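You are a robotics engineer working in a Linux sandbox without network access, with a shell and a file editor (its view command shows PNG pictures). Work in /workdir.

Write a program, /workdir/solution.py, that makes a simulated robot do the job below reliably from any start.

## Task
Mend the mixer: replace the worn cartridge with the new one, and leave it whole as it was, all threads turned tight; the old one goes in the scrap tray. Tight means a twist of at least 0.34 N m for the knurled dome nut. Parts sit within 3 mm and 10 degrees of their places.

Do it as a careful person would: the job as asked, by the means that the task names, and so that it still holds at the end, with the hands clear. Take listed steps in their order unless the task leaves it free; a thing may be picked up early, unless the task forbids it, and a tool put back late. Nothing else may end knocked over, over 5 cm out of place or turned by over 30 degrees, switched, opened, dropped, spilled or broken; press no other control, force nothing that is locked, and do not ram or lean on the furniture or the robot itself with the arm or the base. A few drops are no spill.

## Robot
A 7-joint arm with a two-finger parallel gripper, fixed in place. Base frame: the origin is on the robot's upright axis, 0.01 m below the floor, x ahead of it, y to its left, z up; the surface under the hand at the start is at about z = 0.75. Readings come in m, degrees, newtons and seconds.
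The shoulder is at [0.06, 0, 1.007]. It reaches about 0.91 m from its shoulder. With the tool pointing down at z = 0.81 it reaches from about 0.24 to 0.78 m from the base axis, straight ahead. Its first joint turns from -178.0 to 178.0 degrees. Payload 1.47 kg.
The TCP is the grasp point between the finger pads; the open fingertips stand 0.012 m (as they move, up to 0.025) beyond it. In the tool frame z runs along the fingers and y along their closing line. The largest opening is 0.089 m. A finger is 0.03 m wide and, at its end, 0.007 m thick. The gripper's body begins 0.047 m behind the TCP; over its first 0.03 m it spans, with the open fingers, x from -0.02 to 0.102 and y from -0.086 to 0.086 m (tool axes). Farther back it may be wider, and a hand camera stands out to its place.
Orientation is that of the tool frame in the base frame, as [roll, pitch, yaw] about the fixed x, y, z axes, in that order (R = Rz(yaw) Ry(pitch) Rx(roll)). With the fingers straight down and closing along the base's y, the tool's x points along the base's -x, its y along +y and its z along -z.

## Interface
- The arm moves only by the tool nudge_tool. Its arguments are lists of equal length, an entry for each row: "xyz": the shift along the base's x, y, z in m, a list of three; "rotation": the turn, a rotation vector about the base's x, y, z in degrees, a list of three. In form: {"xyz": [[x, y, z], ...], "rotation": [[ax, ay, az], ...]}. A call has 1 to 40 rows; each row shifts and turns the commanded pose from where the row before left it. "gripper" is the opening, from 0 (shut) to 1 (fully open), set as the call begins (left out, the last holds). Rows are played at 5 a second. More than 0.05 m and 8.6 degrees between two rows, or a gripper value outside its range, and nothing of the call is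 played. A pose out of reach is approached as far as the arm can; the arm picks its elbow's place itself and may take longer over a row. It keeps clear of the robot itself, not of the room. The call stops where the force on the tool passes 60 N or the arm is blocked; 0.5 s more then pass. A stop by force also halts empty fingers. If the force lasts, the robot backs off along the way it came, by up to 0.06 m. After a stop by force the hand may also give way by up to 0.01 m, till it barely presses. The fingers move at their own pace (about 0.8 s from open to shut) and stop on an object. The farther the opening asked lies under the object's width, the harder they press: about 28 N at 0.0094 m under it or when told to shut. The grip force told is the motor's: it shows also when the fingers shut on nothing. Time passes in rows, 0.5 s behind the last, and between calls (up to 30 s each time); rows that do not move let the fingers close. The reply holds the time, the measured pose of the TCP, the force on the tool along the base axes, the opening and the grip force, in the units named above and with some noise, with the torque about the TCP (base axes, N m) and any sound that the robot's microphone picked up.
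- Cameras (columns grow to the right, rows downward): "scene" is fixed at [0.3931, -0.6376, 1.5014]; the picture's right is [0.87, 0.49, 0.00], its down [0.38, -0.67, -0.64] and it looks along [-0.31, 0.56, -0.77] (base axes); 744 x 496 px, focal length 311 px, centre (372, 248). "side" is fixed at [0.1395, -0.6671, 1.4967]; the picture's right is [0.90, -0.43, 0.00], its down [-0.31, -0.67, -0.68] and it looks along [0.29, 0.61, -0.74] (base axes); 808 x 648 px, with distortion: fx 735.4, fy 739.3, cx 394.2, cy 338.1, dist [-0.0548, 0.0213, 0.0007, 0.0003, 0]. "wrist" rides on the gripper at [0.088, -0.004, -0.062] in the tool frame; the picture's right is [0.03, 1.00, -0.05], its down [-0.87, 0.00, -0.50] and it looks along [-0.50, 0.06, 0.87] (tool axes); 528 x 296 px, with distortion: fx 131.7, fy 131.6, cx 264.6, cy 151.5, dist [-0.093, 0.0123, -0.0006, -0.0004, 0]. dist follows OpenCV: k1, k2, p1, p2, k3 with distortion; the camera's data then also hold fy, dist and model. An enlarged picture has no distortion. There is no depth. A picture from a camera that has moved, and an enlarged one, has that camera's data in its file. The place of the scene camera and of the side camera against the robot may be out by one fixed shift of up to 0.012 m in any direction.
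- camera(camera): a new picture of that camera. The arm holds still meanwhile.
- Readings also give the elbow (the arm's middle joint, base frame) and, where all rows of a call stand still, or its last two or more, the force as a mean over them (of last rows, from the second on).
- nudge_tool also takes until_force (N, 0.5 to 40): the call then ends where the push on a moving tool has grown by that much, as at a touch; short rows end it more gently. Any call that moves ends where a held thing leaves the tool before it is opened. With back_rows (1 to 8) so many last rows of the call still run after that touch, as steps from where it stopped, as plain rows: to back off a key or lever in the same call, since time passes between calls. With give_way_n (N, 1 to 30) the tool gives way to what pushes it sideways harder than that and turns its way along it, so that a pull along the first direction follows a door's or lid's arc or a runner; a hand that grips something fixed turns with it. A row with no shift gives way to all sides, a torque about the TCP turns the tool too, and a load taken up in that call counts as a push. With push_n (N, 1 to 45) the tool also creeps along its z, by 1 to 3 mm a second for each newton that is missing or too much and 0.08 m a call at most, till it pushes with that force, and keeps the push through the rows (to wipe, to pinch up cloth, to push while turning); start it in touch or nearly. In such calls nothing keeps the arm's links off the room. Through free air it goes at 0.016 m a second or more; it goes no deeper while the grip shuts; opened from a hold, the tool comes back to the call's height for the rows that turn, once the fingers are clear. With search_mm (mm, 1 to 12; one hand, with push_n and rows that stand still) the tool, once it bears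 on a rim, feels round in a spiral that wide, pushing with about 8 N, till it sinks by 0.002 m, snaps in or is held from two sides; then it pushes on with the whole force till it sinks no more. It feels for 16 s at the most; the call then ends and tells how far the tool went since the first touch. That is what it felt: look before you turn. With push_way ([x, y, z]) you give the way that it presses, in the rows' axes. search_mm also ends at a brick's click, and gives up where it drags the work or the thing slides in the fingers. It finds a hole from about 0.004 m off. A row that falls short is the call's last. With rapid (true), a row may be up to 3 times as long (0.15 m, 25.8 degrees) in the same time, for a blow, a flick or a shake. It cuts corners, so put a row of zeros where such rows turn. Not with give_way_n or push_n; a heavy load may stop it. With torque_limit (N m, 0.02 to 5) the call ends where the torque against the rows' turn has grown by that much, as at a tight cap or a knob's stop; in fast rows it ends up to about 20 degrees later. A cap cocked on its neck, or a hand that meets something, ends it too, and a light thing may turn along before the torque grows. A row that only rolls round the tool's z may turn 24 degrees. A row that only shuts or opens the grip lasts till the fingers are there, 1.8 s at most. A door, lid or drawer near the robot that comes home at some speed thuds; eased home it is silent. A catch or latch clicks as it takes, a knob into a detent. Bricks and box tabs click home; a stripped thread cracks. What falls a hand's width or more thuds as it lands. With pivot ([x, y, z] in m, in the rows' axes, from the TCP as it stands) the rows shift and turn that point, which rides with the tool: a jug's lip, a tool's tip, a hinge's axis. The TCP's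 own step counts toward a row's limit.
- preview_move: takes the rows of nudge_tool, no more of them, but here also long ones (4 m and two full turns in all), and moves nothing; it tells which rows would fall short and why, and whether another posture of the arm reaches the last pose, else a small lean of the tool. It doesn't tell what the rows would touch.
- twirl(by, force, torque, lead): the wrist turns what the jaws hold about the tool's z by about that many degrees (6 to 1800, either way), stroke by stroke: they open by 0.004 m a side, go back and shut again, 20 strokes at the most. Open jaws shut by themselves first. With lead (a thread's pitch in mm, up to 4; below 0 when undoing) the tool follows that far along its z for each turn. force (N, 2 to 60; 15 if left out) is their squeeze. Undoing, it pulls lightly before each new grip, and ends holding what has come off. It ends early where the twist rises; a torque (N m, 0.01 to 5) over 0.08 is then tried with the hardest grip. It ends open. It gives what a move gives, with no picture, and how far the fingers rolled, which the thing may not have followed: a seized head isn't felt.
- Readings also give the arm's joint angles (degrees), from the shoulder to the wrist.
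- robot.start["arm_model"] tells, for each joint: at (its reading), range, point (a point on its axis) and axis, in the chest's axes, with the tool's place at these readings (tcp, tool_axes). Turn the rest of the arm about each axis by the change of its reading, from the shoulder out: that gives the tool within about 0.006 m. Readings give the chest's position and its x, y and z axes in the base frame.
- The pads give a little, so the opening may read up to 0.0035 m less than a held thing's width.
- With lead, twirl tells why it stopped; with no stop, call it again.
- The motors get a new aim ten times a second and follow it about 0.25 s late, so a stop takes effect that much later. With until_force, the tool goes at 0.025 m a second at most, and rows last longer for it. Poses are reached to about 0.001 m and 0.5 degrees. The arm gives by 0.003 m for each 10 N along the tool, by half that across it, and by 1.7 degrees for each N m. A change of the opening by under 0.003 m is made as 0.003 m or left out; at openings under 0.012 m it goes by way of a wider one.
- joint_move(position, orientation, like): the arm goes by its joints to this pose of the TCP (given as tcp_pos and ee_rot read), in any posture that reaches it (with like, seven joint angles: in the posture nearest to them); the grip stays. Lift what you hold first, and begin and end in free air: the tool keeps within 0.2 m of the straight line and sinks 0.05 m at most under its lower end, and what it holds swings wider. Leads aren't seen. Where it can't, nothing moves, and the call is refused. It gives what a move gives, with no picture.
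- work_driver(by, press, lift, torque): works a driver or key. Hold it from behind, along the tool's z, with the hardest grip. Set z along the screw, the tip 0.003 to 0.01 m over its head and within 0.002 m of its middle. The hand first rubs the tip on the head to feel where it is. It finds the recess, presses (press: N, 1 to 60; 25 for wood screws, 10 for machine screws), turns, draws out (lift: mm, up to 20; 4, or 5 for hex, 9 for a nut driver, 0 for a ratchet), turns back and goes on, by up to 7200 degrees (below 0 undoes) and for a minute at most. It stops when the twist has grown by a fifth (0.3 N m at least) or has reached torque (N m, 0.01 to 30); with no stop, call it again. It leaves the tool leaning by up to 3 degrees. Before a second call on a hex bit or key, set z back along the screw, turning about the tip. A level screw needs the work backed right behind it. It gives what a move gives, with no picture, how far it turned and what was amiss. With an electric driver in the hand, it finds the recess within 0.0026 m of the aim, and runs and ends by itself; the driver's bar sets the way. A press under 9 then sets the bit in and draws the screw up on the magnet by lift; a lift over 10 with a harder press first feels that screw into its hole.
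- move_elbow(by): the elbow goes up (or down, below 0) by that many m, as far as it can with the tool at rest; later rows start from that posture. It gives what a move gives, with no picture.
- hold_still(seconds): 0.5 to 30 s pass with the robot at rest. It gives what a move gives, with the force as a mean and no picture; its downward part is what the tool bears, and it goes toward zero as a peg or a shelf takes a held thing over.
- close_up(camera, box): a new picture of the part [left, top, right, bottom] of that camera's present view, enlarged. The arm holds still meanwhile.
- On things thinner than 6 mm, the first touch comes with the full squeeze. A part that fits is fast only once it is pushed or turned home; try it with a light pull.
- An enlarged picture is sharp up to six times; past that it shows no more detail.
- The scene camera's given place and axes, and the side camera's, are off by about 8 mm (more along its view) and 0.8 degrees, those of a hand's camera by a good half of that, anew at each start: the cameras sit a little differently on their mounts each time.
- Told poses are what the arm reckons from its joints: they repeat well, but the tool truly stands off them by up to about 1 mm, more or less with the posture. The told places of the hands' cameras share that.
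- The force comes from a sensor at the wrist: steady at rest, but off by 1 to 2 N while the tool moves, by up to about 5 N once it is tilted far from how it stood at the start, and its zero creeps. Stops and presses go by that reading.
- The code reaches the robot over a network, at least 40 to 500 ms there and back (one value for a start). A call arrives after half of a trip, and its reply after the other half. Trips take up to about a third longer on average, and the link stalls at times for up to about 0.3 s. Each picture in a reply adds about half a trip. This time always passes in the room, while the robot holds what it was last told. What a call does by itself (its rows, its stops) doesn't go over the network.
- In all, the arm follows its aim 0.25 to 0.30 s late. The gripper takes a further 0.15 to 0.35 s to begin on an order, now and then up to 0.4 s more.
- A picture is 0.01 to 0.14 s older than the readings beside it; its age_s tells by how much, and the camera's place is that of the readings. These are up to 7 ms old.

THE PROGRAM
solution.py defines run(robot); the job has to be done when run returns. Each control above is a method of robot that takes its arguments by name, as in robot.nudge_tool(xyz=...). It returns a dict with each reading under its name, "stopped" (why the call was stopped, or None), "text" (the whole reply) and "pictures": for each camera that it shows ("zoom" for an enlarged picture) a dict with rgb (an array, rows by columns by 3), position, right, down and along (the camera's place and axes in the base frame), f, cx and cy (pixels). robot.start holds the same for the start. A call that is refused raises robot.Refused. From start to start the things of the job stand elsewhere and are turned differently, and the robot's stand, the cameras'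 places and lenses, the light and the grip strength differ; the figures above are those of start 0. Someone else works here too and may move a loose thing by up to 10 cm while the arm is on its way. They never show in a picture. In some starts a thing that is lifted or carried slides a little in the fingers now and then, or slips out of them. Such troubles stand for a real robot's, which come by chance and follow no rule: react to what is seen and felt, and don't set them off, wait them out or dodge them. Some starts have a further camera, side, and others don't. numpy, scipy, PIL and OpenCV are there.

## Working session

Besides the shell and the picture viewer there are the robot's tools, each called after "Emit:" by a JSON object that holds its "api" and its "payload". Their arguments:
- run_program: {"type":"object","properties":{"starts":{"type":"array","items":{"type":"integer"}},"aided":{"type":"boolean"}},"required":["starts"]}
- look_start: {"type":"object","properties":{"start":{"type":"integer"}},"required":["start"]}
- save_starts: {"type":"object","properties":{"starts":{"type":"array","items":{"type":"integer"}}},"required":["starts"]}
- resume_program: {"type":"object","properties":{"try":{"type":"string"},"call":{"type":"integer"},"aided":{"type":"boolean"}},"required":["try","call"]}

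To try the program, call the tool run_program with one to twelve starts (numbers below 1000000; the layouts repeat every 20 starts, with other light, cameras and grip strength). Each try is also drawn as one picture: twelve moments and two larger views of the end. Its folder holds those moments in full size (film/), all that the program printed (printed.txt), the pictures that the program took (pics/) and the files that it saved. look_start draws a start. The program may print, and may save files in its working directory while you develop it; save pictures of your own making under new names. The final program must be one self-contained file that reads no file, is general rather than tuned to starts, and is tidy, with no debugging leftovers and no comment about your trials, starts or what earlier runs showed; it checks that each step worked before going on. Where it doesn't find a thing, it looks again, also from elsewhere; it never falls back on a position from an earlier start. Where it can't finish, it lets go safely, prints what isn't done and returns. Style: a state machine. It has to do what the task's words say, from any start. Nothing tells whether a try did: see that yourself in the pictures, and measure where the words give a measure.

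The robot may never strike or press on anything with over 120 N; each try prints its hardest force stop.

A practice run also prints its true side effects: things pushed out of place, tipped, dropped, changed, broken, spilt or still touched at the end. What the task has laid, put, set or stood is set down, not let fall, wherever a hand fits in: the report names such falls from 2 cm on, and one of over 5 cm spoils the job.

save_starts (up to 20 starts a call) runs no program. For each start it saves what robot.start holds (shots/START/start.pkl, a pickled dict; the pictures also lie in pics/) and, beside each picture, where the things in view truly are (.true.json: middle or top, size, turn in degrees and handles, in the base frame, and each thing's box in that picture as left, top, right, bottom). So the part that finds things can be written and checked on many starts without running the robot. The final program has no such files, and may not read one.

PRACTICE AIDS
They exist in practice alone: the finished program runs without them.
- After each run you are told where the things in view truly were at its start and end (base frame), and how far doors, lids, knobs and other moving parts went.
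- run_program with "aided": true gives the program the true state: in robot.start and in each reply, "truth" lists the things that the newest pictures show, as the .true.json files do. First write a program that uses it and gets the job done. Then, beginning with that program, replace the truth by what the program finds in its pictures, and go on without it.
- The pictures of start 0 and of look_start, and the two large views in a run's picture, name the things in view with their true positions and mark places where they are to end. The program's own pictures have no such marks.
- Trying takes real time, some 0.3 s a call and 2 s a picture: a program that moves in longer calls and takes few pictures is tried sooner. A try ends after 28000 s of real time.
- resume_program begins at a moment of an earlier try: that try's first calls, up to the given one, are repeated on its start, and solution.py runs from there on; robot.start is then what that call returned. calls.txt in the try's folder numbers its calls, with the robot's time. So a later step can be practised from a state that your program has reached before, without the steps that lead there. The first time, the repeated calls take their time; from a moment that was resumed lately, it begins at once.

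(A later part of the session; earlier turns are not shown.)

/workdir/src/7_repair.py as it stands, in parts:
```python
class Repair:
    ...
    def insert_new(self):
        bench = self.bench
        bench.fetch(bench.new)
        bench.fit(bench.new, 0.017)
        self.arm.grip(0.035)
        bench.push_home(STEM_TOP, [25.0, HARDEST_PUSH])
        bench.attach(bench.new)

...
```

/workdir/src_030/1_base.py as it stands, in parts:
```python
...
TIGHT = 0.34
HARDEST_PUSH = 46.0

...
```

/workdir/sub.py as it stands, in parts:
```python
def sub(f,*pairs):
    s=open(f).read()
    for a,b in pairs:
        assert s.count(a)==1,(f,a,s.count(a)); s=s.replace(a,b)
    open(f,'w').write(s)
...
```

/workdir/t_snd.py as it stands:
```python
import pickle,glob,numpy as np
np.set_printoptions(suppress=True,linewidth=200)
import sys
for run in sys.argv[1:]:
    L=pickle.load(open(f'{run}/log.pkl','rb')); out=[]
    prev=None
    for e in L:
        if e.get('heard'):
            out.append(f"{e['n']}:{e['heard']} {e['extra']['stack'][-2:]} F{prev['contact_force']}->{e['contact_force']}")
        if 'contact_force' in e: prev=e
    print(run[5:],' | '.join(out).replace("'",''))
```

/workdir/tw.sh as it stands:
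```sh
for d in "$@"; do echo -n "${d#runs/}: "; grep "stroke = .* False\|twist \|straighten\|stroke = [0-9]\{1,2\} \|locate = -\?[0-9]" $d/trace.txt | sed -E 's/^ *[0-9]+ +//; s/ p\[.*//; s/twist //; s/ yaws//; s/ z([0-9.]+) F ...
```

Emit:
{"api": "run_program", "payload": {"starts": [49,50,51,52,53,54,55,56,57,60,63,66], "aided": true}}

```text
start 49: the program ran to its end; ended at 1042 s after 489 calls; force stops 0; side effects: none; picture: runs/032_start49/film.png
truly, at the start (base frame, m): mixer body middle [0.446, 0.291, 0.778], turned -73.0 degrees; new cartridge middle [0.271, 0.421, 0.769], turned -130.0 degrees; knurled dome nut middle [0.478, 0.301, 0.834], turned -73.0 degrees; mixer lever middle [0.446, 0.291, 0.871], turned -73.0 degrees; fct scrap top [0.628, 0.125, 0.735], turned -46.0 degrees; white spares tray middle [0.245, 0.425, 0.737], turned -34.0 degrees; mixer leaflet middle [0.586, 0.562, 0.861], turned -38.0 degrees
truly, at the end (base frame, m): mixer body middle [0.448, 0.292, 0.778], turned -73.0 degrees; new cartridge middle [0.478, 0.301, 0.835], turned -73.0 degrees; knurled dome nut middle [0.479, 0.302, 0.834], turned -174.0 degrees; mixer lever middle [0.448, 0.292, 0.871], turned -73.0 degrees; worn cartridge middle [0.626, 0.124, 0.769], turned -78.0 degrees; fct scrap top [0.628, 0.125, 0.735], turned -46.0 degrees; mixer leaflet middle [0.586, 0.562, 0.861], turned -38.0 degrees; scrap tray middle [0.628, 0.125, 0.742], turned -46.0 degrees; white spares tray middle [0.245, 0.425, 0.737], turned -34.0 degrees
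The nut is tightened to 0.50 N m.
The mixer is mended, and the worn cartridge lies in the scrap tray.
calls 489 wall 1170

start 50: the program ran to its end; ended at 864 s after 414 calls; force stops 0; side effects: none; picture: runs/032_start50/film.png
truly, at the start (base frame, m): mixer body middle [0.473, -0.267, 0.782], turned -96.0 degrees; new cartridge middle [0.444, 0.025, 0.772], turned 0.0 degrees; knurled dome nut middle [0.508, -0.271, 0.84], turned -96.0 degrees; mixer lever middle [0.473, -0.268, 0.879], turned -96.0 degrees; fct scrap top [0.446, -0.478, 0.737], turned -98.0 degrees; scrap tray middle [0.446, -0.478, 0.744], turned -98.0 degrees
truly, at the end (base frame, m): mixer body middle [0.473, -0.261, 0.782], turned -101.0 degrees; new cartridge middle [0.506, -0.267, 0.842], turned -101.0 degrees; knurled dome nut middle [0.507, -0.267, 0.84], turned -68.0 degrees; mixer lever middle [0.473, -0.261, 0.879], turned -101.0 degrees; worn cartridge middle [0.445, -0.476, 0.773], turned -141.0 degrees; fct scrap top [0.446, -0.478, 0.737], turned -98.0 degrees; mixer leaflet middle [0.733, -0.199, 0.857], turned -95.0 degrees; scrap tray middle [0.446, -0.478, 0.744], turned -98.0 degrees; white spares tray middle [0.471, 0.04, 0.738], turned -82.0 degrees
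The nut is tightened to 0.78 N m.
The mixer is mended, and the worn cartridge lies in the scrap tray.
calls 414 wall 961

start 51: the program ran to its end; ended at 1039 s after 490 calls; force stops 0; side effects: none; picture: runs/032_start51/film.png
truly, at the start (base frame, m): mixer body middle [0.533, 0.389, 0.781], turned -30.0 degrees; new cartridge middle [0.213, 0.493, 0.772], turned -109.0 degrees; knurled dome nut middle [0.549, 0.417, 0.835], turned 34.0 degrees; mixer lever middle [0.533, 0.389, 0.871], turned -30.0 degrees; fct scrap top [0.616, 0.177, 0.739], turned -52.0 degrees; white spares tray middle [0.186, 0.496, 0.741], turned -55.0 degrees
truly, at the end (base frame, m): mixer body middle [0.534, 0.398, 0.781], turned -33.0 degrees; new cartridge middle [0.551, 0.424, 0.836], turned -33.0 degrees; knurled dome nut middle [0.552, 0.425, 0.835], turned 162.0 degrees; mixer lever middle [0.535, 0.398, 0.871], turned -33.0 degrees; worn cartridge middle [0.615, 0.178, 0.772], turned -72.0 degrees; fct scrap top [0.616, 0.177, 0.739], turned -52.0 degrees; mixer leaflet middle [0.588, 0.614, 0.858], turned -35.0 degrees; scrap tray middle [0.616, 0.177, 0.745], turned -52.0 degrees
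Could not tighten the nut: it has not reached its seat.
The nut is tightened to 0.47 N m.
The mixer is mended, and the worn cartridge lies in the scrap tray.
calls 490 wall 1182

start 52: the program ran to its end; ended at 996 s after 465 calls; force stops 0; side effects: none; picture: runs/032_start52/film.png
truly, at the start (base frame, m): mixer body middle [0.479, 0.465, 0.781], turned -51.0 degrees; new cartridge middle [0.325, 0.428, 0.773], turned 68.0 degrees; knurled dome nut middle [0.504, 0.485, 0.835], turned -51.0 degrees; mixer lever middle [0.479, 0.465, 0.871], turned -51.0 degrees; fct scrap top [0.674, 0.097, 0.74], turned -36.0 degrees; white spares tray middle [0.308, 0.422, 0.741], turned -36.0 degrees
truly, at the end (base frame, m): mixer body middle [0.48, 0.466, 0.781], turned -52.0 degrees; new cartridge middle [0.504, 0.485, 0.836], turned -53.0 degrees; knurled dome nut middle [0.505, 0.485, 0.835], turned 53.0 degrees; mixer lever middle [0.48, 0.466, 0.871], turned -52.0 degrees; worn cartridge middle [0.672, 0.096, 0.773], turned -81.0 degrees; fct scrap top [0.674, 0.097, 0.74], turned -36.0 degrees; mixer leaflet middle [0.677, 0.573, 0.861], turned -43.0 degrees; white spares tray middle [0.308, 0.422, 0.741], turned -36.0 degrees
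The nut is tightened to 0.62 N m.
The mixer is mended, and the worn cartridge lies in the scrap tray.
calls 465 wall 1102

start 53: the program ran to its end; ended at 917 s after 434 calls; force stops 0; side effects: none; picture: runs/032_start53/film.png
truly, at the start (base frame, m): mixer body middle [0.45, 0.308, 0.789], turned -33.0 degrees; new cartridge middle [0.159, 0.509, 0.78], turned -86.0 degrees; knurled dome nut middle [0.468, 0.336, 0.845], turned -33.0 degrees; mixer lever middle [0.45, 0.308, 0.882], turned -33.0 degrees; fct scrap top [0.64, 0.161, 0.745], turned -21.0 degrees
truly, at the end (base frame, m): mixer body middle [0.453, 0.307, 0.789], turned -32.0 degrees; new cartridge middle [0.471, 0.334, 0.846], turned -33.0 degrees; knurled dome nut middle [0.471, 0.336, 0.845], turned -151.0 degrees; mixer lever middle [0.453, 0.308, 0.882], turned -32.0 degrees; worn cartridge middle [0.639, 0.16, 0.78], turned -74.0 degrees; fct scrap top [0.64, 0.161, 0.745], turned -21.0 degrees; mixer leaflet middle [0.64, 0.604, 0.873], turned -38.0 degrees; scrap tray middle [0.64, 0.161, 0.753], turned -21.0 degrees
The nut is tightened to 0.58 N m.
The mixer is mended, and the worn cartridge lies in the scrap tray.
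calls 434 wall 1037

start 54: the program ran to its end; ended at 941 s after 426 calls; force stops 0; side effects: none; picture: runs/032_start54/film.png
truly, at the start (base frame, m): mixer body middle [0.479, 0.415, 0.778], turned -77.0 degrees; new cartridge middle [0.145, 0.551, 0.771], turned -90.0 degrees; knurled dome nut middle [0.509, 0.422, 0.83], turned -77.0 degrees; mixer lever middle [0.479, 0.415, 0.864], turned -77.0 degrees; fct scrap top [0.601, 0.224, 0.739], turned -32.0 degrees; white spares tray middle [0.15, 0.566, 0.741], turned -50.0 degrees
truly, at the end (base frame, m): mixer body middle [0.479, 0.414, 0.778], turned -75.0 degrees; new cartridge middle [0.507, 0.422, 0.831], turned -75.0 degrees; knurled dome nut middle [0.508, 0.422, 0.83], turned -68.0 degrees; mixer lever middle [0.479, 0.414, 0.864], turned -74.0 degrees; worn cartridge middle [0.599, 0.224, 0.771], turned -67.0 degrees; fct scrap top [0.601, 0.224, 0.739], turned -32.0 degrees; mixer leaflet middle [0.568, 0.623, 0.866], turned -35.0 degrees; scrap tray middle [0.601, 0.224, 0.746], turned -32.0 degrees
Could not start the nut: it slipped out of the fingers.
Could not check the nut is down: it is not on its seat.
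The nut is tightened to 0.50 N m.
The mixer is mended, and the worn cartridge lies in the scrap tray.
calls 426 wall 1035

start 55: the program ran to its end; ended at 1083 s after 439 calls; force stops 0; side effects: none; picture: runs/032_start55/film.png
truly, at the start (base frame, m): mixer body middle [0.477, 0.345, 0.788], turned -37.0 degrees; new cartridge middle [0.256, 0.542, 0.78], turned -163.0 degrees; knurled dome nut middle [0.496, 0.371, 0.842], turned -37.0 degrees; mixer lever middle [0.477, 0.345, 0.878], turned -37.0 degrees; fct scrap top [0.688, 0.108, 0.747], turned -55.0 degrees
truly, at the end (base frame, m): mixer body middle [0.476, 0.347, 0.788], turned -41.0 degrees; new cartridge middle [0.495, 0.37, 0.844], turned -40.0 degrees; knurled dome nut middle [0.496, 0.371, 0.842], turned -107.0 degrees; mixer lever middle [0.476, 0.347, 0.878], turned -40.0 degrees; worn cartridge middle [0.686, 0.107, 0.78], turned -80.0 degrees; fct scrap top [0.688, 0.108, 0.747], turned -55.0 degrees; mixer leaflet middle [0.717, 0.546, 0.868], turned -42.0 degrees; white spares tray middle [0.278, 0.534, 0.749], turned -46.0 degrees; scrap tray middle [0.688, 0.108, 0.754], turned -55.0 degrees
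The nut is tightened to 0.57 N m.
The mixer is mended, and the worn cartridge lies in the scrap tray.
calls 439 wall 1128

start 56: the program ran to its end; ended at 1007 s after 437 calls; force stops 0; side effects: none; picture: runs/032_start56/film.png
truly, at the start (base frame, m): mixer body middle [0.594, 0.204, 0.787], turned -21.0 degrees; new cartridge middle [0.359, 0.403, 0.778], turned 126.0 degrees; knurled dome nut middle [0.606, 0.235, 0.842], turned 25.0 degrees; mixer lever middle [0.594, 0.204, 0.878], turned -21.0 degrees; fct scrap top [0.668, -0.059, 0.744], turned -103.0 degrees; scrap tray middle [0.668, -0.059, 0.75], turned -103.0 degrees
truly, at the end (base frame, m): mixer body middle [0.598, 0.207, 0.787], turned -12.0 degrees; new cartridge middle [0.604, 0.238, 0.843], turned -13.0 degrees; knurled dome nut middle [0.604, 0.239, 0.842], turned -113.0 degrees; mixer lever middle [0.597, 0.208, 0.878], turned -12.0 degrees; worn cartridge middle [0.667, -0.06, 0.778], turned -96.0 degrees; fct scrap top [0.668, -0.059, 0.744], turned -103.0 degrees; mixer leaflet middle [0.76, 0.375, 0.867], turned -59.0 degrees; scrap tray middle [0.668, -0.059, 0.75], turned -103.0 degrees; white spares tray middle [0.35, 0.419, 0.746], turned -23.0 degrees
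The nut is tightened to 0.53 N m.
Could not put the lever on: it slipped out of the fingers.
The mixer is mended, and the worn cartridge lies in the scrap tray.
calls 437 wall 1114

start 57: the program ran to its end; ended at 846 s after 421 calls; force stops 0; side effects: none; picture: runs/032_start57/film.png
truly, at the start (base frame, m): mixer body middle [0.405, -0.156, 0.794], turned -82.0 degrees; new cartridge middle [0.474, 0.215, 0.786], turned -63.0 degrees; knurled dome nut middle [0.438, -0.152, 0.851], turned 43.0 degrees; mixer lever middle [0.405, -0.156, 0.887], turned -82.0 degrees; fct scrap top [0.532, -0.32, 0.751], turned -74.0 degrees; scrap tray middle [0.532, -0.32, 0.758], turned -74.0 degrees
truly, at the end (base frame, m): mixer body middle [0.403, -0.155, 0.794], turned -82.0 degrees; new cartridge middle [0.435, -0.151, 0.852], turned -82.0 degrees; knurled dome nut middle [0.436, -0.15, 0.85], turned -125.0 degrees; mixer lever middle [0.404, -0.156, 0.887], turned -81.0 degrees; worn cartridge middle [0.53, -0.319, 0.786], turned -124.0 degrees; fct scrap top [0.532, -0.32, 0.751], turned -74.0 degrees; scrap tray middle [0.532, -0.32, 0.758], turned -74.0 degrees; mixer leaflet middle [0.775, -0.05, 0.873], turned -84.0 degrees
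The nut is tightened to 0.56 N m.
The mixer is mended, and the worn cartridge lies in the scrap tray.
calls 421 wall 959

start 60: the program ran to its end; ended at 848 s after 433 calls; force stops 0; side effects: none; picture: runs/032_start60/film.png
truly, at the start (base frame, m): mixer body middle [0.395, -0.061, 0.795], turned -86.0 degrees; new cartridge middle [0.449, 0.137, 0.787], turned 7.0 degrees; knurled dome nut middle [0.427, -0.059, 0.849], turned -109.0 degrees; mixer lever middle [0.395, -0.061, 0.884], turned -86.0 degrees; fct scrap top [0.37, -0.351, 0.754], turned -113.0 degrees; white spares tray middle [0.46, 0.155, 0.756], turned -126.0 degrees
truly, at the end (base frame, m): mixer body middle [0.396, -0.064, 0.795], turned -85.0 degrees; new cartridge middle [0.427, -0.061, 0.85], turned -85.0 degrees; knurled dome nut middle [0.428, -0.061, 0.848], turned -92.0 degrees; mixer lever middle [0.397, -0.064, 0.884], turned -85.0 degrees; worn cartridge middle [0.368, -0.35, 0.787], turned -138.0 degrees; fct scrap top [0.37, -0.351, 0.754], turned -113.0 degrees; white spares tray middle [0.46, 0.155, 0.756], turned -126.0 degrees; mixer leaflet middle [0.711, -0.19, 0.878], turned -97.0 degrees; scrap tray middle [0.37, -0.351, 0.762], turned -113.0 degrees
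The nut is tightened to 0.54 N m.
The mixer is mended, and the worn cartridge lies in the scrap tray.
calls 433 wall 1005

start 63: the program ran to its end; ended at 1017 s after 479 calls; force stops 0; side effects: none; picture: runs/032_start63/film.png
truly, at the start (base frame, m): mixer body middle [0.375, 0.074, 0.781], turned -81.0 degrees; new cartridge middle [0.354, 0.287, 0.773], turned 167.0 degrees; knurled dome nut middle [0.406, 0.079, 0.836], turned -63.0 degrees; mixer lever middle [0.375, 0.074, 0.87], turned -81.0 degrees; fct scrap top [0.502, -0.224, 0.74], turned -94.0 degrees; white spares tray middle [0.379, 0.273, 0.742], turned -79.0 degrees
truly, at the end (base frame, m): mixer body middle [0.376, 0.076, 0.781], turned -84.0 degrees; new cartridge middle [0.406, 0.079, 0.836], turned -85.0 degrees; knurled dome nut middle [0.407, 0.079, 0.834], turned -35.0 degrees; mixer lever middle [0.376, 0.076, 0.87], turned -85.0 degrees; worn cartridge middle [0.5, -0.223, 0.773], turned -117.0 degrees; fct scrap top [0.502, -0.224, 0.74], turned -94.0 degrees; white spares tray middle [0.379, 0.273, 0.742], turned -79.0 degrees; mixer leaflet middle [0.76, 0.084, 0.865], turned -76.0 degrees; scrap tray middle [0.502, -0.224, 0.747], turned -94.0 degrees
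The nut is tightened to 0.56 N m.
The mixer is mended, and the worn cartridge lies in the scrap tray.
calls 479 wall 1102

start 66: the program ran to its end; ended at 1070 s after 466 calls; force stops 0; side effects: none; picture: runs/032_start66/film.png
truly, at the start (base frame, m): mixer body middle [0.498, 0.127, 0.798], turned -50.0 degrees; new cartridge middle [0.309, 0.296, 0.789], turned 168.0 degrees; knurled dome nut middle [0.523, 0.149, 0.855], turned -50.0 degrees; mixer lever middle [0.498, 0.128, 0.893], turned -50.0 degrees; fct scrap top [0.608, -0.076, 0.754], turned -22.0 degrees; scrap tray middle [0.608, -0.076, 0.761], turned -22.0 degrees
truly, at the end (base frame, m): mixer body middle [0.497, 0.127, 0.798], turned -51.0 degrees; new cartridge middle [0.522, 0.148, 0.856], turned -50.0 degrees; knurled dome nut middle [0.523, 0.149, 0.855], turned -98.0 degrees; mixer lever middle [0.498, 0.127, 0.893], turned -49.0 degrees; worn cartridge middle [0.605, -0.076, 0.789], turned -98.0 degrees; fct scrap top [0.608, -0.076, 0.754], turned -22.0 degrees; mixer leaflet middle [0.702, 0.351, 0.876], turned -53.0 degrees; scrap tray middle [0.608, -0.076, 0.761], turned -22.0 degrees; white spares tray middle [0.295, 0.317, 0.756], turned -101.0 degrees
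The nut is tightened to 0.51 N m.
The mixer is mended, and the worn cartridge lies in the scrap tray.
calls 466 wall 1172
```

```bash
cd /workdir && cp -r src src_032; sh tw.sh runs/032_start51 runs/032_start49 runs/032_start56 | cut -c1-900; sed -n '/ fit_lever/,$p' runs/032_start56/trace.txt | cut -c1-150 | grep -v "feel = False\|approach"; python3 t_snd.py runs/032_start* runs/030_start* | cut -c1-200
```

```text
032_start51: stroke = 16 True 79/-32|stroke = 24 True 104/-32|stroke = -270 False -157/-32|locate = -0.4|0.18 -158/-32 863.0 24|-0.01 -158/-32 851.4 11|0.29 -158/-32 841.6 12|stroke = -270 False -163/-33|locate = -0.5|0.35 -163/-34 863.1 24|0.40 -163/-34 862.9 24|0.37 -163/-34 862.7 25|0.33 -163/-34 862.4 24|-0.04 -163/-34 847.1 6|0.10 -163/-34 841.3 13|0.49 -165/-33 862.7 34|0.47 -165/-33 862.5 34|0.36 -165/-33 862.3 34|0.38 -165/-33 862.2 34|0.25 -165/-33 861.8 32|-0.01 -165/-33 855.8 18|0.06 -165/-33 841.4 25|straighten |
032_start49: stroke = 16 True 15/-72|stroke = 24 True 41/-73|stroke = -270 False -77/-73|locate = -0.1|0.04 -76/-73 863.9 24|0.11 -78/-73 863.5 28|0.12 -80/-73 863.3 28|0.12 -82/-73 863.2 26|0.12 -84/-73 863.1 26|0.13 -86/-73 862.7 26|0.12 -88/-73 862.6 26|0.14 -89/-73 862.5 26|0.16 -91/-73 862.5 26|0.22 -93/-73 862.4 26|0.30 -95/-73 862.2 26|0.36 -97/-73 862.1 25|0.50 -99/-73 861.6 34|0.60 -100/-73 861.5 34|0.37 -100/-73 860.9 32|0.15 -100/-73 845.7 15|0.68 -101/-73 839.2 16|straighten |
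032_start56: stroke = 16 True 63/-22|stroke = 24 True 86/-22|stroke = -270 False -94/-12|locate = -0.2|0.24 -96/-12 871.4 25|0.29 -96/-12 870.9 24|0.18 -96/-12 870.5 24|0.30 -97/-12 870.6 24|0.26 -97/-12 870.7 27|0.53 -99/-12 870.7 26|0.57 -100/-12 870.7 26|straighten |
 386 fit_lever 
 386   find lever
 392       examine = True first 0.50 lever m0.47 at [509.1 447.5 739.2] h102.4 tilt0 ERR [ 0.1  1.6 -0.7] yaw0 truetilt0
 392     choose = 0 of 21 w 42 merit -0.002 clear 0.030 r 0.63 lean 0 off 57
 399     pull = True p[509.  447.6 771. ] w58 lean0.1 F[-0.3  0.1 -0.3] T[-0.02 -0.06 -0.01] gap41.6
 399   fit lever 0.007
 400       !! find_mixer: it slipped out of the fingers gap 0.0 F [-0.2  0.2  0.8 -0.1 -0.   0. ]
 400 recover 
 402 fit_lever 
 402   find lever
 411       examine = True first 0.52 lever m0.51 at [515.7 468.1 738.5] h136.8 tilt0 ERR [ 0.4  0.8 -1.4] yaw-0 truetilt0
 411     choose = 0 of 21 w 42 merit -0.003 clear 0.024 r 0.65 lean 0 off 91
 418     pull = True p[515.8 468.2 770.6] w91 lean0.0 F[-0.1 -0.1 -0.4] T[ 0.02 -0.01  0.01] gap41.6
 418   fit lever 0.007
 421       find_mixer = mixer m0.48 at [604.6 240.3 740.9] h78.4 tilt0 ERR [0.1 1.4 0.5] yaw0 truetilt0
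 423       feel = True p[604.9 240.9 886.7] w55 lean0.2 F[-0.2 -0.2  1.3] T[0.02 0.02 0.01] gap41.6
 424       check_hold = True slide 0.2 lever m0.39 at [604.8 241.  861.3] h78.6 tilt0 ERR [ 0.4  1.  -0.7] yaw1 truetilt0
 424     = over seat 1.5 p[604.9 240.9 886.7] w55 lean0.2 F[-0.2 -0.2  1.3] T[0.02 0.02 0.01] gap41.6
 427     press = 12.0 None p[604.7 240.4 885.5] w55 lean0.2 F[-0.5 -1.2 11.4] T[-0.03  0.    0.01] gap41.6
 430     press = 0.0 None p[604.7 240.3 885.6] w55 lean0.2 F[-1.3 -0.4 -0.1] T[-0.08 -0.17  0.02] gap41.6
 432 inspect 
 436     find_mixer = mixer m0.48 at [604.6 240.4 740.9] h78.4 tilt0 ERR [0.  1.5 0.5] yaw0 truetilt0
032_start49 58:pop [pull_lever, pull] F[-0.2, -0.1, 0.5]->[-0.9, -0.8, -0.8] | 477:snap [push_home, push] F[-1.7, -2.2, 33.9]->[-2.0, -2.9, 40.7]
032_start50 56:pop [pull_lever, pull] F[-0.1, 0.2, 0.4]->[-0.5, 0.2, -0.5] | 404:snap [push_home, push] F[-0.1, 0.5, 9.1]->[-1.6, 1.4, 16.9]
032_start51 64:pop [pull_lever, pull] F[0.2, 0.0, 0.4]->[-0.4, -0.7, -1.4] | 477:snap [fit_lever, press] F[-0.1, 0.1, 0.5]->[-0.1, -0.5, 8.0]
032_start52 66:pop [pull_lever, pull] F[0.0, -0.1, 0.1]->[-0.7, 0.2, -0.9] | 455:snap [push_home, push] F[-1.4, -1.5, 17.6]->[-1.2, -1.4, 25.2]
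032_start53 58:pop [pull_lever, pull] F[-0.2, 2.8, 0.2]->[-2.4, -0.3, 0.7] | 424:snap [push_home, push] F[-0.7, -0.7, 16.8]->[-1.9, -0.6, 23.7]
032_start54 60:pop [pull_lever, pull] F[-0.2, -0.3, 0.1]->[0.1, -0.2, -0.5] | 411:snap [fit, feel] F[-0.3, 0.3, -1.0]->[0.0, 0.4, -0.1]
032_start55 60:pop [pull_lever, pull] F[-0.4, 0.1, 0.2]->[-0.3, 0.1, -0.5] | 430:snap [push_home, push] F[-1.4, -1.1, 9.4]->[-1.7, -1.3, 15.8]
032_start56 70:pop [pull_lever, pull] F[-0.3, -0.1, 0.2]->[-1.1, -0.9, -1.3] | 427:snap [fit_lever, press] F[0.5, -0.6, 9.8]->[-0.3, -1.6, 10.1]
032_start57 55:pop [pull_lever] F[-0.4, 0.0, -0.2]->[-0.2, -0.4, 0.1] | 408:snap [push_home, push] F[-1.6, 2.0, 32.1]->[-2.5, 2.9, 40.6]
032_start60 72:pop [pull_lever, pull] F[0.1, -0.3, 0.4]->[-0.7, -0.4, 0.0] | 422:snap [push_home, push] F[-0.9, 0.7, 17.9]->[-2.8, 0.6, 25.6]
032_start63 60:pop [pull_lever, pull] F[0.1, 0.1, 0.3]->[-0.6, -0.2, -0.7] | 468:snap [push_home, push] F[-3.0, -0.6, 18.7]->[-1.8, -0.8, 23.8]
032_start66 58:pop [pull_lever, pull] F[-0.2, 0.0, 0.4]->[-0.6, -0.1, -1.3] | 454:snap [push_home, push] F[-1.4, 0.4, 24.3]->[-2.7, -1.1, 31.6]
030_start40 58:pop [pull_lever, pull] F[1.3, 2.4, 0.0]->[0.2, 0.2, -0.4] | 430:snap [push_home, push] F[-3.3, -0.3, 33.1]->[-3.7, 0.4, 40.0]
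030_start41 58:pop [pull_lever, pull] F[0.1, -0.1, 0.0]->[-1.1, 0.5, -0.7] | 406:snap [fit, feel] F[0.2, -0.3, 0.3]->[0.9, -0.5, -1.0]
030_start42 62:pop [pull_lever, pull] F[0.0, 0.3, 0.1]->[-0.5, 0.3, -0.9] | 477:snap [push_home, push] F[-2.3, -0.7, 24.5]->[-1.9, -1.5, 30.5]
030_start43 58:pop [pull_lever, pull] F[0.2, -0.1, 0.0]->[0.6, -0.4, -1.1] | 785:snap [push_home, push] F[-3.5, -1.1, 40.2]->[-2.6, -1.1, 43.1]
030_start44 67:pop [pull_lever] F[0.1, 0.2, -0.1]->[0.0, 0.4, 0.1] | 423:snap [fit, feel] F[0.7, 0.6, -1.1]->[1.2, -0.3, -2.6]
030_start45 58:pop [pull_lever, pull] F[-0.6, -0.2, -0.3]->[-0.8, -0.7, -1.0] | 402:snap [push_home, push] F[-1.9, -2.2, 16.5]->[-2.3, -2.3, 24.0]
030_start46 64:pop [pull_lever, pull] F[-0.3, 0.5, 0.0]->[-0.3, 0.3, -0.9] | 500:snap [push_home, push] F[-2.7, -1.4, 16.2]->[-2.7, -1.5, 23.4]
030_start47 57:pop [pull_lever] F[0.3, -0.3, 0.3]->[0.3, 0.2, 0.3] | 408:snap [push_home, push] F[-1.3, -2.4, 24.5]->[-1.4, -3.4, 32.0]
030_start48 62:pop [pull_lever, pull] F[-0.6, -0.2, 2.7]->[0.0, 0.0, -0.2] | 175:thud [lay_aside, lay] F[0.3, -0.1, -1.5]->[-0.2, 0.1, -0.1] | 484:snap [push_home, push] F[-1.6, -0.8, 9.4]->[-1.2, -0.
030_start49 60:pop [pull_lever, pull] F[0.9, -2.6, 2.2]->[-0.1, -0.6, -1.0] | 640:snap [push_home, push] F[-1.9, -2.1, 33.3]->[-2.5, -3.2, 41.3]
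030_start58 60:pop [pull_lever, pull] F[-0.4, -0.7, 0.1]->[-0.3, -0.3, -0.1] | 406:snap [push_home, push] F[-3.3, -1.6, 26.3]->[-3.9, -0.3, 32.2]
030_start59 60:pop [pull_lever, pull] F[-0.2, 0.0, 2.4]->[0.0, 0.2, -1.1] | 410:snap [push_home, push] F[-1.9, -1.6, 33.7]->[-4.4, -3.2, 40.8]
```

View /workdir/runs/032_start56/film.png

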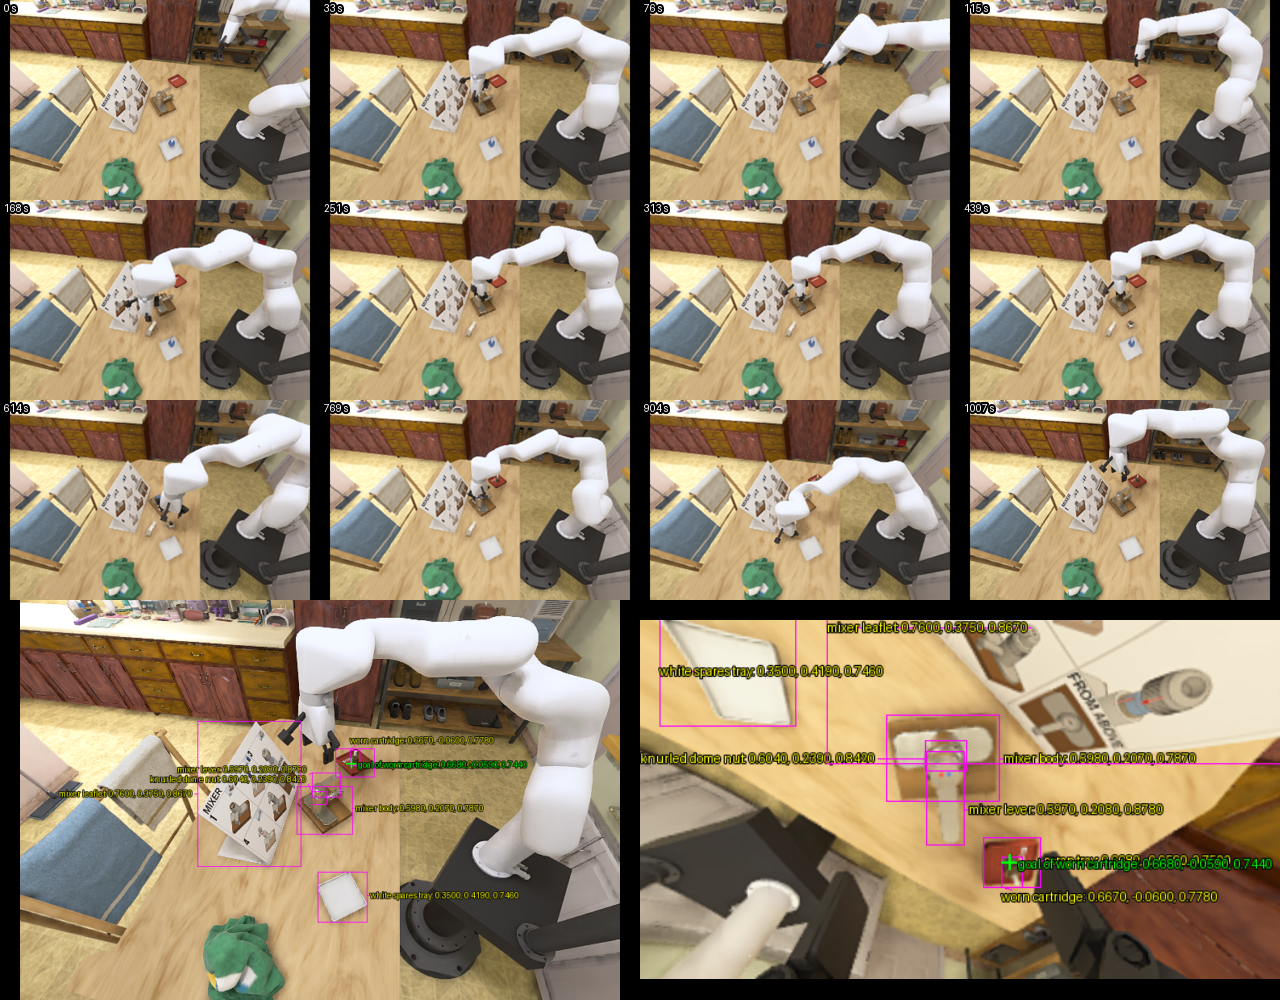

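```bash
cd /workdir && python3 - <<'E'
from sub import *
sub('src/1_base.py',('HARDEST_PUSH = 46.0','HARDEST_PUSH = 52.0'))
sub('src/7_repair.py',('[25.0, HARDEST_PUSH]','[25.0, 44.0, HARDEST_PUSH]'))
E
python3 moved.py runs/02[0-5]_* runs/03[02]_* 2>/dev/null | grep -i "body" | cut -c1-160 | head; ./mk.sh dev/x2.py
```

```text
020_start12 579 (since 578 ) mixer body [4. 2. 0.] 1.0 ['unscrew_nut', 'pull', 'press'] [0.5054, 0.4883, 0.8498] [-179.9, 0.4, -177.1]
020_start12 598 (since 597 ) mixer body [-4. -2.  0.] 0.0 ['unscrew_nut', 'stroke'] [0.5018, 0.487, 0.85] [-179.9, 0.5, -176.9]
020_start12 604 (since 603 ) mixer body [4. 2. 0.] -1.0 ['unscrew_nut', 'pull', 'press'] [0.5057, 0.4883, 0.85] [-179.8, 0.5, -177.0]
020_start12 611 (since 610 ) mixer body [-4. -1.  0.] 1.0 ['unscrew_nut', 'stroke'] [0.503, 0.4871, 0.8498] [-179.8, 0.3, -176.8]
020_start3 103 (since 102 ) mixer body [4. 0. 0.] 1.0 ['unscrew_nut', 'pull', 'press'] [0.4081, 0.0802, 0.8474] [-179.7, 0.2, 148.0]
020_start3 110 (since 109 ) mixer body [-5.  0.  0.] 1.0 ['unscrew_nut', 'stroke'] [0.4039, 0.0805, 0.8482] [-179.6, -0.1, 148.5]
020_start9 132 (since 131 ) mixer body [4. 3. 0.] 0.0 ['unscrew_nut', 'pull', 'press'] [0.4813, 0.3042, 0.8469] [179.9, 0.3, 170.9]
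020_start9 382 (since 381 ) mixer body [-2.  4.  0.] -5.0 ['tighten_nut'] [0.4812, 0.305, 0.8468] [-179.9, -0.1, 28.7]
020_start9 404 (since 403 ) mixer body [ 8. 30.  0.] -58.0 ['screw_nut', 'stroke'] [0.4796, 0.3039, 0.8452] [-179.9, -0.1, 113.9]
020_start9 438 (since 437 ) mixer body [2. 2. 0.] -4.0 ['tighten_nut'] [0.4811, 0.3058, 0.8608] [179.8, 0.0, 31.0]
 1470 total
```

Emit:
{"api": "run_program", "payload": {"starts": [20,23,24,26,27,29,31,32,34,37], "aided": true}}

```text
start 20: the program ran to its end; ended at 1489 s after 694 calls; force stops 0; side effects: none; picture: runs/033_start20/film.png
truly, at the start (base frame, m): mixer body middle [0.395, -0.061, 0.795], turned -86.0 degrees; new cartridge middle [0.449, 0.137, 0.787], turned 7.0 degrees; knurled dome nut middle [0.427, -0.059, 0.849], turned -109.0 degrees; mixer lever middle [0.395, -0.061, 0.884], turned -86.0 degrees; fct scrap top [0.37, -0.351, 0.754], turned -113.0 degrees; scrap tray middle [0.37, -0.351, 0.761], turned -113.0 degrees
truly, at the end (base frame, m): mixer body middle [0.395, -0.059, 0.795], turned -86.0 degrees; new cartridge middle [0.425, -0.057, 0.85], turned -85.0 degrees; knurled dome nut middle [0.427, -0.057, 0.848], turned 87.0 degrees; mixer lever middle [0.395, -0.06, 0.884], turned -85.0 degrees; worn cartridge middle [0.369, -0.349, 0.772], turned 162.0 degrees; fct scrap top [0.37, -0.351, 0.754], turned -113.0 degrees; white spares tray middle [0.456, 0.158, 0.756], turned -125.0 degrees; mixer leaflet middle [0.711, -0.19, 0.878], turned -97.0 degrees; scrap tray middle [0.37, -0.351, 0.762], turned -113.0 degrees
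Could not scrap the worn cartridge: it slipped out of the fingers.
Could not put the new cartridge in: TEST tipped new cartridge.
Could not put the new cartridge in: it slipped out of the fingers.
Could not start the nut: TEST tipped nut.
Could not check the nut is down: it is not on its seat.
Could not start the nut: it slipped out of the fingers.
Could not check the nut is down: it is not on its seat.
The nut is tightened to 0.50 N m.
The mixer is mended, and the worn cartridge lies in the scrap tray.
calls 694 wall 1559

start 23: the program ran to its end; ended at 1574 s after 686 calls; force stops 0; side effects: none; picture: runs/033_start23/film.png
truly, at the start (base frame, m): mixer body middle [0.375, 0.074, 0.781], turned -81.0 degrees; new cartridge middle [0.354, 0.287, 0.773], turned 167.0 degrees; knurled dome nut middle [0.406, 0.079, 0.836], turned -63.0 degrees; mixer lever middle [0.375, 0.074, 0.87], turned -81.0 degrees; fct scrap top [0.502, -0.224, 0.74], turned -94.0 degrees; scrap tray middle [0.502, -0.224, 0.747], turned -94.0 degrees
truly, at the end (base frame, m): mixer body middle [0.373, 0.076, 0.781], turned -85.0 degrees; new cartridge middle [0.404, 0.079, 0.836], turned -85.0 degrees; knurled dome nut middle [0.405, 0.079, 0.834], turned -178.0 degrees; mixer lever middle [0.374, 0.077, 0.87], turned -85.0 degrees; worn cartridge middle [0.503, -0.225, 0.758], turned -177.0 degrees; fct scrap top [0.502, -0.224, 0.74], turned -94.0 degrees; white spares tray middle [0.379, 0.273, 0.742], turned -79.0 degrees; mixer leaflet middle [0.758, 0.077, 0.865], turned -75.0 degrees; scrap tray middle [0.502, -0.224, 0.747], turned -94.0 degrees
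Could not scrap the worn cartridge: TEST tipped worn cartridge.
Could not put the new cartridge in: TEST tipped new cartridge.
Could not start the nut: it slipped out of the fingers.
Could not check the nut is down: it is not on its seat.
Could not start the nut: something is in the way of the fingers.
Could not check the nut is down: it is not on its seat.
Could not start the nut: it slipped out of the fingers.
Could not check the nut is down: it is not on its seat.
The nut is tightened to 0.55 N m.
The mixer is mended, and the worn cartridge lies in the scrap tray.
calls 686 wall 1631

start 24: the program ran to its end; ended at 1472 s after 615 calls; force stops 0; side effects: none; picture: runs/033_start24/film.png
truly, at the start (base frame, m): mixer body middle [0.488, -0.191, 0.783], turned -67.0 degrees; new cartridge middle [0.393, 0.121, 0.775], turned 98.0 degrees; knurled dome nut middle [0.518, -0.179, 0.837], turned -67.0 degrees; mixer lever middle [0.488, -0.191, 0.873], turned -67.0 degrees; fct scrap top [0.452, -0.456, 0.741], turned -67.0 degrees; scrap tray middle [0.452, -0.456, 0.747], turned -67.0 degrees; mixer leaflet middle [0.763, -0.198, 0.861], turned -90.0 degrees
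truly, at the end (base frame, m): mixer body middle [0.488, -0.188, 0.783], turned -68.0 degrees; new cartridge middle [0.517, -0.176, 0.839], turned -68.0 degrees; knurled dome nut middle [0.518, -0.175, 0.837], turned 51.0 degrees; mixer lever middle [0.489, -0.188, 0.873], turned -66.0 degrees; worn cartridge middle [0.452, -0.456, 0.759], turned 41.0 degrees; fct scrap top [0.452, -0.456, 0.741], turned -67.0 degrees; mixer leaflet middle [0.763, -0.198, 0.861], turned -90.0 degrees; scrap tray middle [0.452, -0.456, 0.747], turned -67.0 degrees; white spares tray middle [0.399, 0.111, 0.743], turned -68.0 degrees
Could not scrap the worn cartridge: TEST tipped worn cartridge.
Could not put the new cartridge in: TEST tipped new cartridge.
Could not start the nut: TEST tipped nut.
Could not check the nut is down: it is not on its seat.
The nut is tightened to 0.58 N m.
Could not put the lever on: the lever has turned in the fingers.
The mixer is mended, and the worn cartridge lies in the scrap tray.
calls 615 wall 1515

start 26: the program ran to its end; ended at 1497 s after 693 calls; force stops 0; side effects: none; picture: runs/033_start26/film.png
truly, at the start (base frame, m): mixer body middle [0.498, 0.127, 0.798], turned -50.0 degrees; new cartridge middle [0.309, 0.296, 0.789], turned 168.0 degrees; knurled dome nut middle [0.523, 0.149, 0.855], turned -50.0 degrees; mixer lever middle [0.498, 0.128, 0.893], turned -50.0 degrees; fct scrap top [0.608, -0.076, 0.754], turned -22.0 degrees; scrap tray middle [0.608, -0.076, 0.761], turned -22.0 degrees
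truly, at the end (base frame, m): mixer body middle [0.497, 0.128, 0.798], turned -48.0 degrees; new cartridge middle [0.522, 0.15, 0.856], turned -48.0 degrees; knurled dome nut middle [0.523, 0.151, 0.855], turned -69.0 degrees; mixer lever middle [0.498, 0.128, 0.893], turned -48.0 degrees; worn cartridge middle [0.584, -0.086, 0.771], turned 21.0 degrees; fct scrap top [0.606, -0.079, 0.754], turned -22.0 degrees; mixer leaflet middle [0.702, 0.351, 0.876], turned -53.0 degrees; scrap tray middle [0.606, -0.079, 0.761], turned -22.0 degrees; white spares tray middle [0.295, 0.317, 0.756], turned -101.0 degrees
Could not scrap the worn cartridge: TEST tipped worn cartridge.
Could not put the new cartridge in: TEST tipped new cartridge.
Could not start the nut: the nut has moved.
Could not check the nut is down: it is not on its seat.
Could not start the nut: TEST tipped nut.
Could not check the nut is down: it is not on its seat.
Could not start the nut: it slipped out of the fingers.
Could not check the nut is down: it is not on its seat.
Could not start the nut: it slipped out of the fingers.
Could not check the nut is down: it is not on its seat.
The nut is tightened to 0.54 N m.
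The mixer is mended, and the worn cartridge lies in the scrap tray.
calls 693 wall 1603

start 27: the program ran to its end; ended at 1863 s after 775 calls; force stops 0; side effects: none; picture: runs/033_start27/film.png
truly, at the start (base frame, m): mixer body middle [0.38, 0.341, 0.784], turned -7.0 degrees; new cartridge middle [0.136, 0.438, 0.775], turned -80.0 degrees; knurled dome nut middle [0.384, 0.376, 0.843], turned -7.0 degrees; mixer lever middle [0.38, 0.342, 0.882], turned -7.0 degrees; fct scrap top [0.507, 0.185, 0.739], turned -26.0 degrees; mixer leaflet middle [0.487, 0.629, 0.867], turned -31.0 degrees; white spares tray middle [0.151, 0.451, 0.741], turned -21.0 degrees
truly, at the end (base frame, m): mixer body middle [0.377, 0.34, 0.784], turned -11.0 degrees; new cartridge middle [0.383, 0.373, 0.845], turned -10.0 degrees; knurled dome nut middle [0.383, 0.374, 0.843], turned 1.0 degrees; mixer lever middle [0.377, 0.34, 0.882], turned -10.0 degrees; worn cartridge middle [0.506, 0.186, 0.759], turned 112.0 degrees; fct scrap top [0.507, 0.185, 0.739], turned -26.0 degrees; mixer leaflet middle [0.487, 0.629, 0.867], turned -31.0 degrees; scrap tray middle [0.507, 0.185, 0.745], turned -26.0 degrees; white spares tray middle [0.149, 0.45, 0.741], turned -21.0 degrees
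Could not scrap the worn cartridge: TEST tipped worn cartridge.
Could not put the new cartridge in: TEST tipped new cartridge.
Could not start the nut: the nut has moved.
Could not check the nut is down: it is not on its seat.
Could not start the nut: TEST tipped nut.
Could not check the nut is down: it is not on its seat.
Could not start the nut: the nut is nowhere to be seen.
Could not check the nut is down: it is not on its seat.
The nut is tightened to 0.59 N m.
The mixer is mended, and the worn cartridge lies in the scrap tray.
calls 775 wall 1874

start 29: the program ran to its end; ended at 1374 s after 624 calls; force stops 0; side effects: none; picture: runs/033_start29/film.png
truly, at the start (base frame, m): mixer body middle [0.446, 0.291, 0.778], turned -73.0 degrees; new cartridge middle [0.271, 0.421, 0.769], turned -130.0 degrees; knurled dome nut middle [0.478, 0.301, 0.834], turned -73.0 degrees; mixer lever middle [0.446, 0.291, 0.871], turned -73.0 degrees; fct scrap top [0.628, 0.125, 0.735], turned -46.0 degrees; scrap tray middle [0.628, 0.125, 0.742], turned -46.0 degrees
truly, at the end (base frame, m): mixer body middle [0.445, 0.293, 0.778], turned -70.0 degrees; new cartridge middle [0.475, 0.304, 0.835], turned -70.0 degrees; knurled dome nut middle [0.476, 0.304, 0.834], turned 28.0 degrees; mixer lever middle [0.445, 0.292, 0.871], turned -70.0 degrees; worn cartridge middle [0.631, 0.121, 0.752], turned 132.0 degrees; fct scrap top [0.629, 0.122, 0.735], turned -47.0 degrees; mixer leaflet middle [0.586, 0.562, 0.861], turned -38.0 degrees; scrap tray middle [0.629, 0.122, 0.742], turned -47.0 degrees; white spares tray middle [0.245, 0.425, 0.737], turned -34.0 degrees
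Could not scrap the worn cartridge: TEST tipped worn cartridge.
Could not put the new cartridge in: TEST tipped new cartridge.
Could not start the nut: TEST tipped nut.
Could not check the nut is down: it is not on its seat.
The nut is tightened to 0.60 N m.
The mixer is mended, and the worn cartridge lies in the scrap tray.
calls 624 wall 1463

start 31: the program ran to its end; ended at 1201 s after 551 calls; force stops 0; side effects: none; picture: runs/033_start31/film.png
truly, at the start (base frame, m): mixer body middle [0.533, 0.389, 0.781], turned -30.0 degrees; new cartridge middle [0.213, 0.493, 0.772], turned -109.0 degrees; knurled dome nut middle [0.549, 0.417, 0.835], turned 34.0 degrees; mixer lever middle [0.533, 0.389, 0.871], turned -30.0 degrees; fct scrap top [0.616, 0.177, 0.739], turned -52.0 degrees; scrap tray middle [0.616, 0.177, 0.745], turned -52.0 degrees
truly, at the end (base frame, m): mixer body middle [0.533, 0.389, 0.781], turned -30.0 degrees; new cartridge middle [0.549, 0.416, 0.836], turned -30.0 degrees; knurled dome nut middle [0.55, 0.417, 0.835], turned -66.0 degrees; mixer lever middle [0.533, 0.389, 0.871], turned -30.0 degrees; worn cartridge middle [0.615, 0.178, 0.755], turned -12.0 degrees; fct scrap top [0.616, 0.177, 0.739], turned -52.0 degrees; mixer leaflet middle [0.588, 0.614, 0.858], turned -35.0 degrees; scrap tray middle [0.616, 0.177, 0.745], turned -52.0 degrees
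Could not scrap the worn cartridge: TEST tipped worn cartridge.
Could not put the new cartridge in: TEST tipped new cartridge.
Could not start the nut: TEST tipped nut.
Could not check the nut is down: it is not on its seat.
The nut is tightened to 0.53 N m.
The mixer is mended, and the worn cartridge lies in the scrap tray.
calls 551 wall 1294

start 32: the program ran to its end; ended at 1154 s after 532 calls; force stops 0; side effects: none; picture: runs/033_start32/film.png
truly, at the start (base frame, m): mixer body middle [0.479, 0.465, 0.781], turned -51.0 degrees; new cartridge middle [0.325, 0.428, 0.773], turned 68.0 degrees; knurled dome nut middle [0.504, 0.485, 0.835], turned -51.0 degrees; mixer lever middle [0.479, 0.465, 0.871], turned -51.0 degrees; fct scrap top [0.674, 0.097, 0.74], turned -36.0 degrees; white spares tray middle [0.308, 0.422, 0.741], turned -36.0 degrees
truly, at the end (base frame, m): mixer body middle [0.478, 0.466, 0.781], turned -51.0 degrees; new cartridge middle [0.502, 0.486, 0.836], turned -51.0 degrees; knurled dome nut middle [0.451, 0.371, 0.751], turned 88.0 degrees; mixer lever middle [0.564, 0.275, 0.753], turned -61.0 degrees; worn cartridge middle [0.671, 0.097, 0.773], turned -81.0 degrees; fct scrap top [0.674, 0.097, 0.74], turned -36.0 degrees; white spares tray middle [0.308, 0.422, 0.741], turned -36.0 degrees; mixer leaflet middle [0.677, 0.573, 0.861], turned -43.0 degrees; scrap tray middle [0.674, 0.097, 0.747], turned -36.0 degrees
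Could not scrap the worn cartridge: TEST tipped worn cartridge.
Could not put the new cartridge in: TEST tipped new cartridge.
Could not start the nut: TEST tipped nut.
Could not check the nut is down: it is not on its seat.
Could not start the nut: something is in the way of the fingers.
Could not check the nut is down: it is not on its seat.
Could not start the nut: something is in the way of the fingers.
Could not check the nut is down: it is not on its seat.
Could not start the nut: something is in the way of the fingers.
Could not check the nut is down: it is not on its seat.
Could not start the nut: something is in the way of the fingers.
Could not check the nut is down: it is not on its seat.
Could not start the nut: something is in the way of the fingers.
Could not check the nut is down: it is not on its seat.
Could not start the nut: something is in the way of the fingers.
Could not check the nut is down: it is not on its seat.
Could not start the nut: something is in the way of the fingers.
Could not check the nut is down: it is not on its seat.
Not done: start the nut.
Not done: screw the nut down.
Not done: check the nut is down.
Not done: tighten the nut.
Not done: straighten the mixer.
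Not done: put the lever on.
Not done: inspect the mixer.
calls 532 wall 1135

start 34: the program ran to its end; ended at 1422 s after 589 calls; force stops 0; side effects: none; picture: runs/033_start34/film.png
truly, at the start (base frame, m): mixer body middle [0.479, 0.415, 0.778], turned -77.0 degrees; new cartridge middle [0.145, 0.551, 0.771], turned -90.0 degrees; knurled dome nut middle [0.509, 0.422, 0.83], turned -77.0 degrees; mixer lever middle [0.479, 0.415, 0.864], turned -77.0 degrees; fct scrap top [0.601, 0.224, 0.739], turned -32.0 degrees; white spares tray middle [0.15, 0.566, 0.741], turned -50.0 degrees
truly, at the end (base frame, m): mixer body middle [0.484, 0.422, 0.778], turned -83.0 degrees; new cartridge middle [0.513, 0.426, 0.831], turned -83.0 degrees; knurled dome nut middle [0.515, 0.426, 0.83], turned -71.0 degrees; mixer lever middle [0.485, 0.421, 0.864], turned -82.0 degrees; worn cartridge middle [0.6, 0.224, 0.756], turned 53.0 degrees; fct scrap top [0.601, 0.224, 0.739], turned -32.0 degrees; mixer leaflet middle [0.568, 0.623, 0.866], turned -35.0 degrees; scrap tray middle [0.601, 0.224, 0.746], turned -32.0 degrees
Could not scrap the worn cartridge: TEST tipped worn cartridge.
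Could not put the new cartridge in: TEST tipped new cartridge.
Could not start the nut: TEST tipped nut.
Could not check the nut is down: it is not on its seat.
The nut is tightened to 0.65 N m.
The mixer is mended, and the worn cartridge lies in the scrap tray.
calls 589 wall 1448

start 37: the program ran to its end; ended at 1388 s after 641 calls; force stops 0; side effects: none; picture: runs/033_start37/film.png
truly, at the start (base frame, m): mixer body middle [0.405, -0.156, 0.794], turned -82.0 degrees; new cartridge middle [0.474, 0.215, 0.786], turned -63.0 degrees; knurled dome nut middle [0.438, -0.152, 0.851], turned 43.0 degrees; mixer lever middle [0.405, -0.156, 0.887], turned -82.0 degrees; fct scrap top [0.532, -0.32, 0.751], turned -74.0 degrees
truly, at the end (base frame, m): mixer body middle [0.403, -0.155, 0.794], turned -84.0 degrees; new cartridge middle [0.435, -0.152, 0.852], turned -84.0 degrees; knurled dome nut middle [0.436, -0.152, 0.85], turned 126.0 degrees; mixer lever middle [0.403, -0.155, 0.887], turned -84.0 degrees; worn cartridge middle [0.531, -0.321, 0.77], turned -154.0 degrees; fct scrap top [0.532, -0.321, 0.751], turned -74.0 degrees; scrap tray middle [0.532, -0.321, 0.758], turned -74.0 degrees; mixer leaflet middle [0.775, -0.05, 0.873], turned -84.0 degrees
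Could not scrap the worn cartridge: TEST tipped worn cartridge.
Could not put the new cartridge in: TEST tipped new cartridge.
Could not start the nut: TEST tipped nut.
Could not check the nut is down: it is not on its seat.
The nut is tightened to 0.54 N m.
Could not put the lever on: the lever does not go on.
The mixer is mended, and the worn cartridge lies in the scrap tray.
calls 641 wall 1448
```

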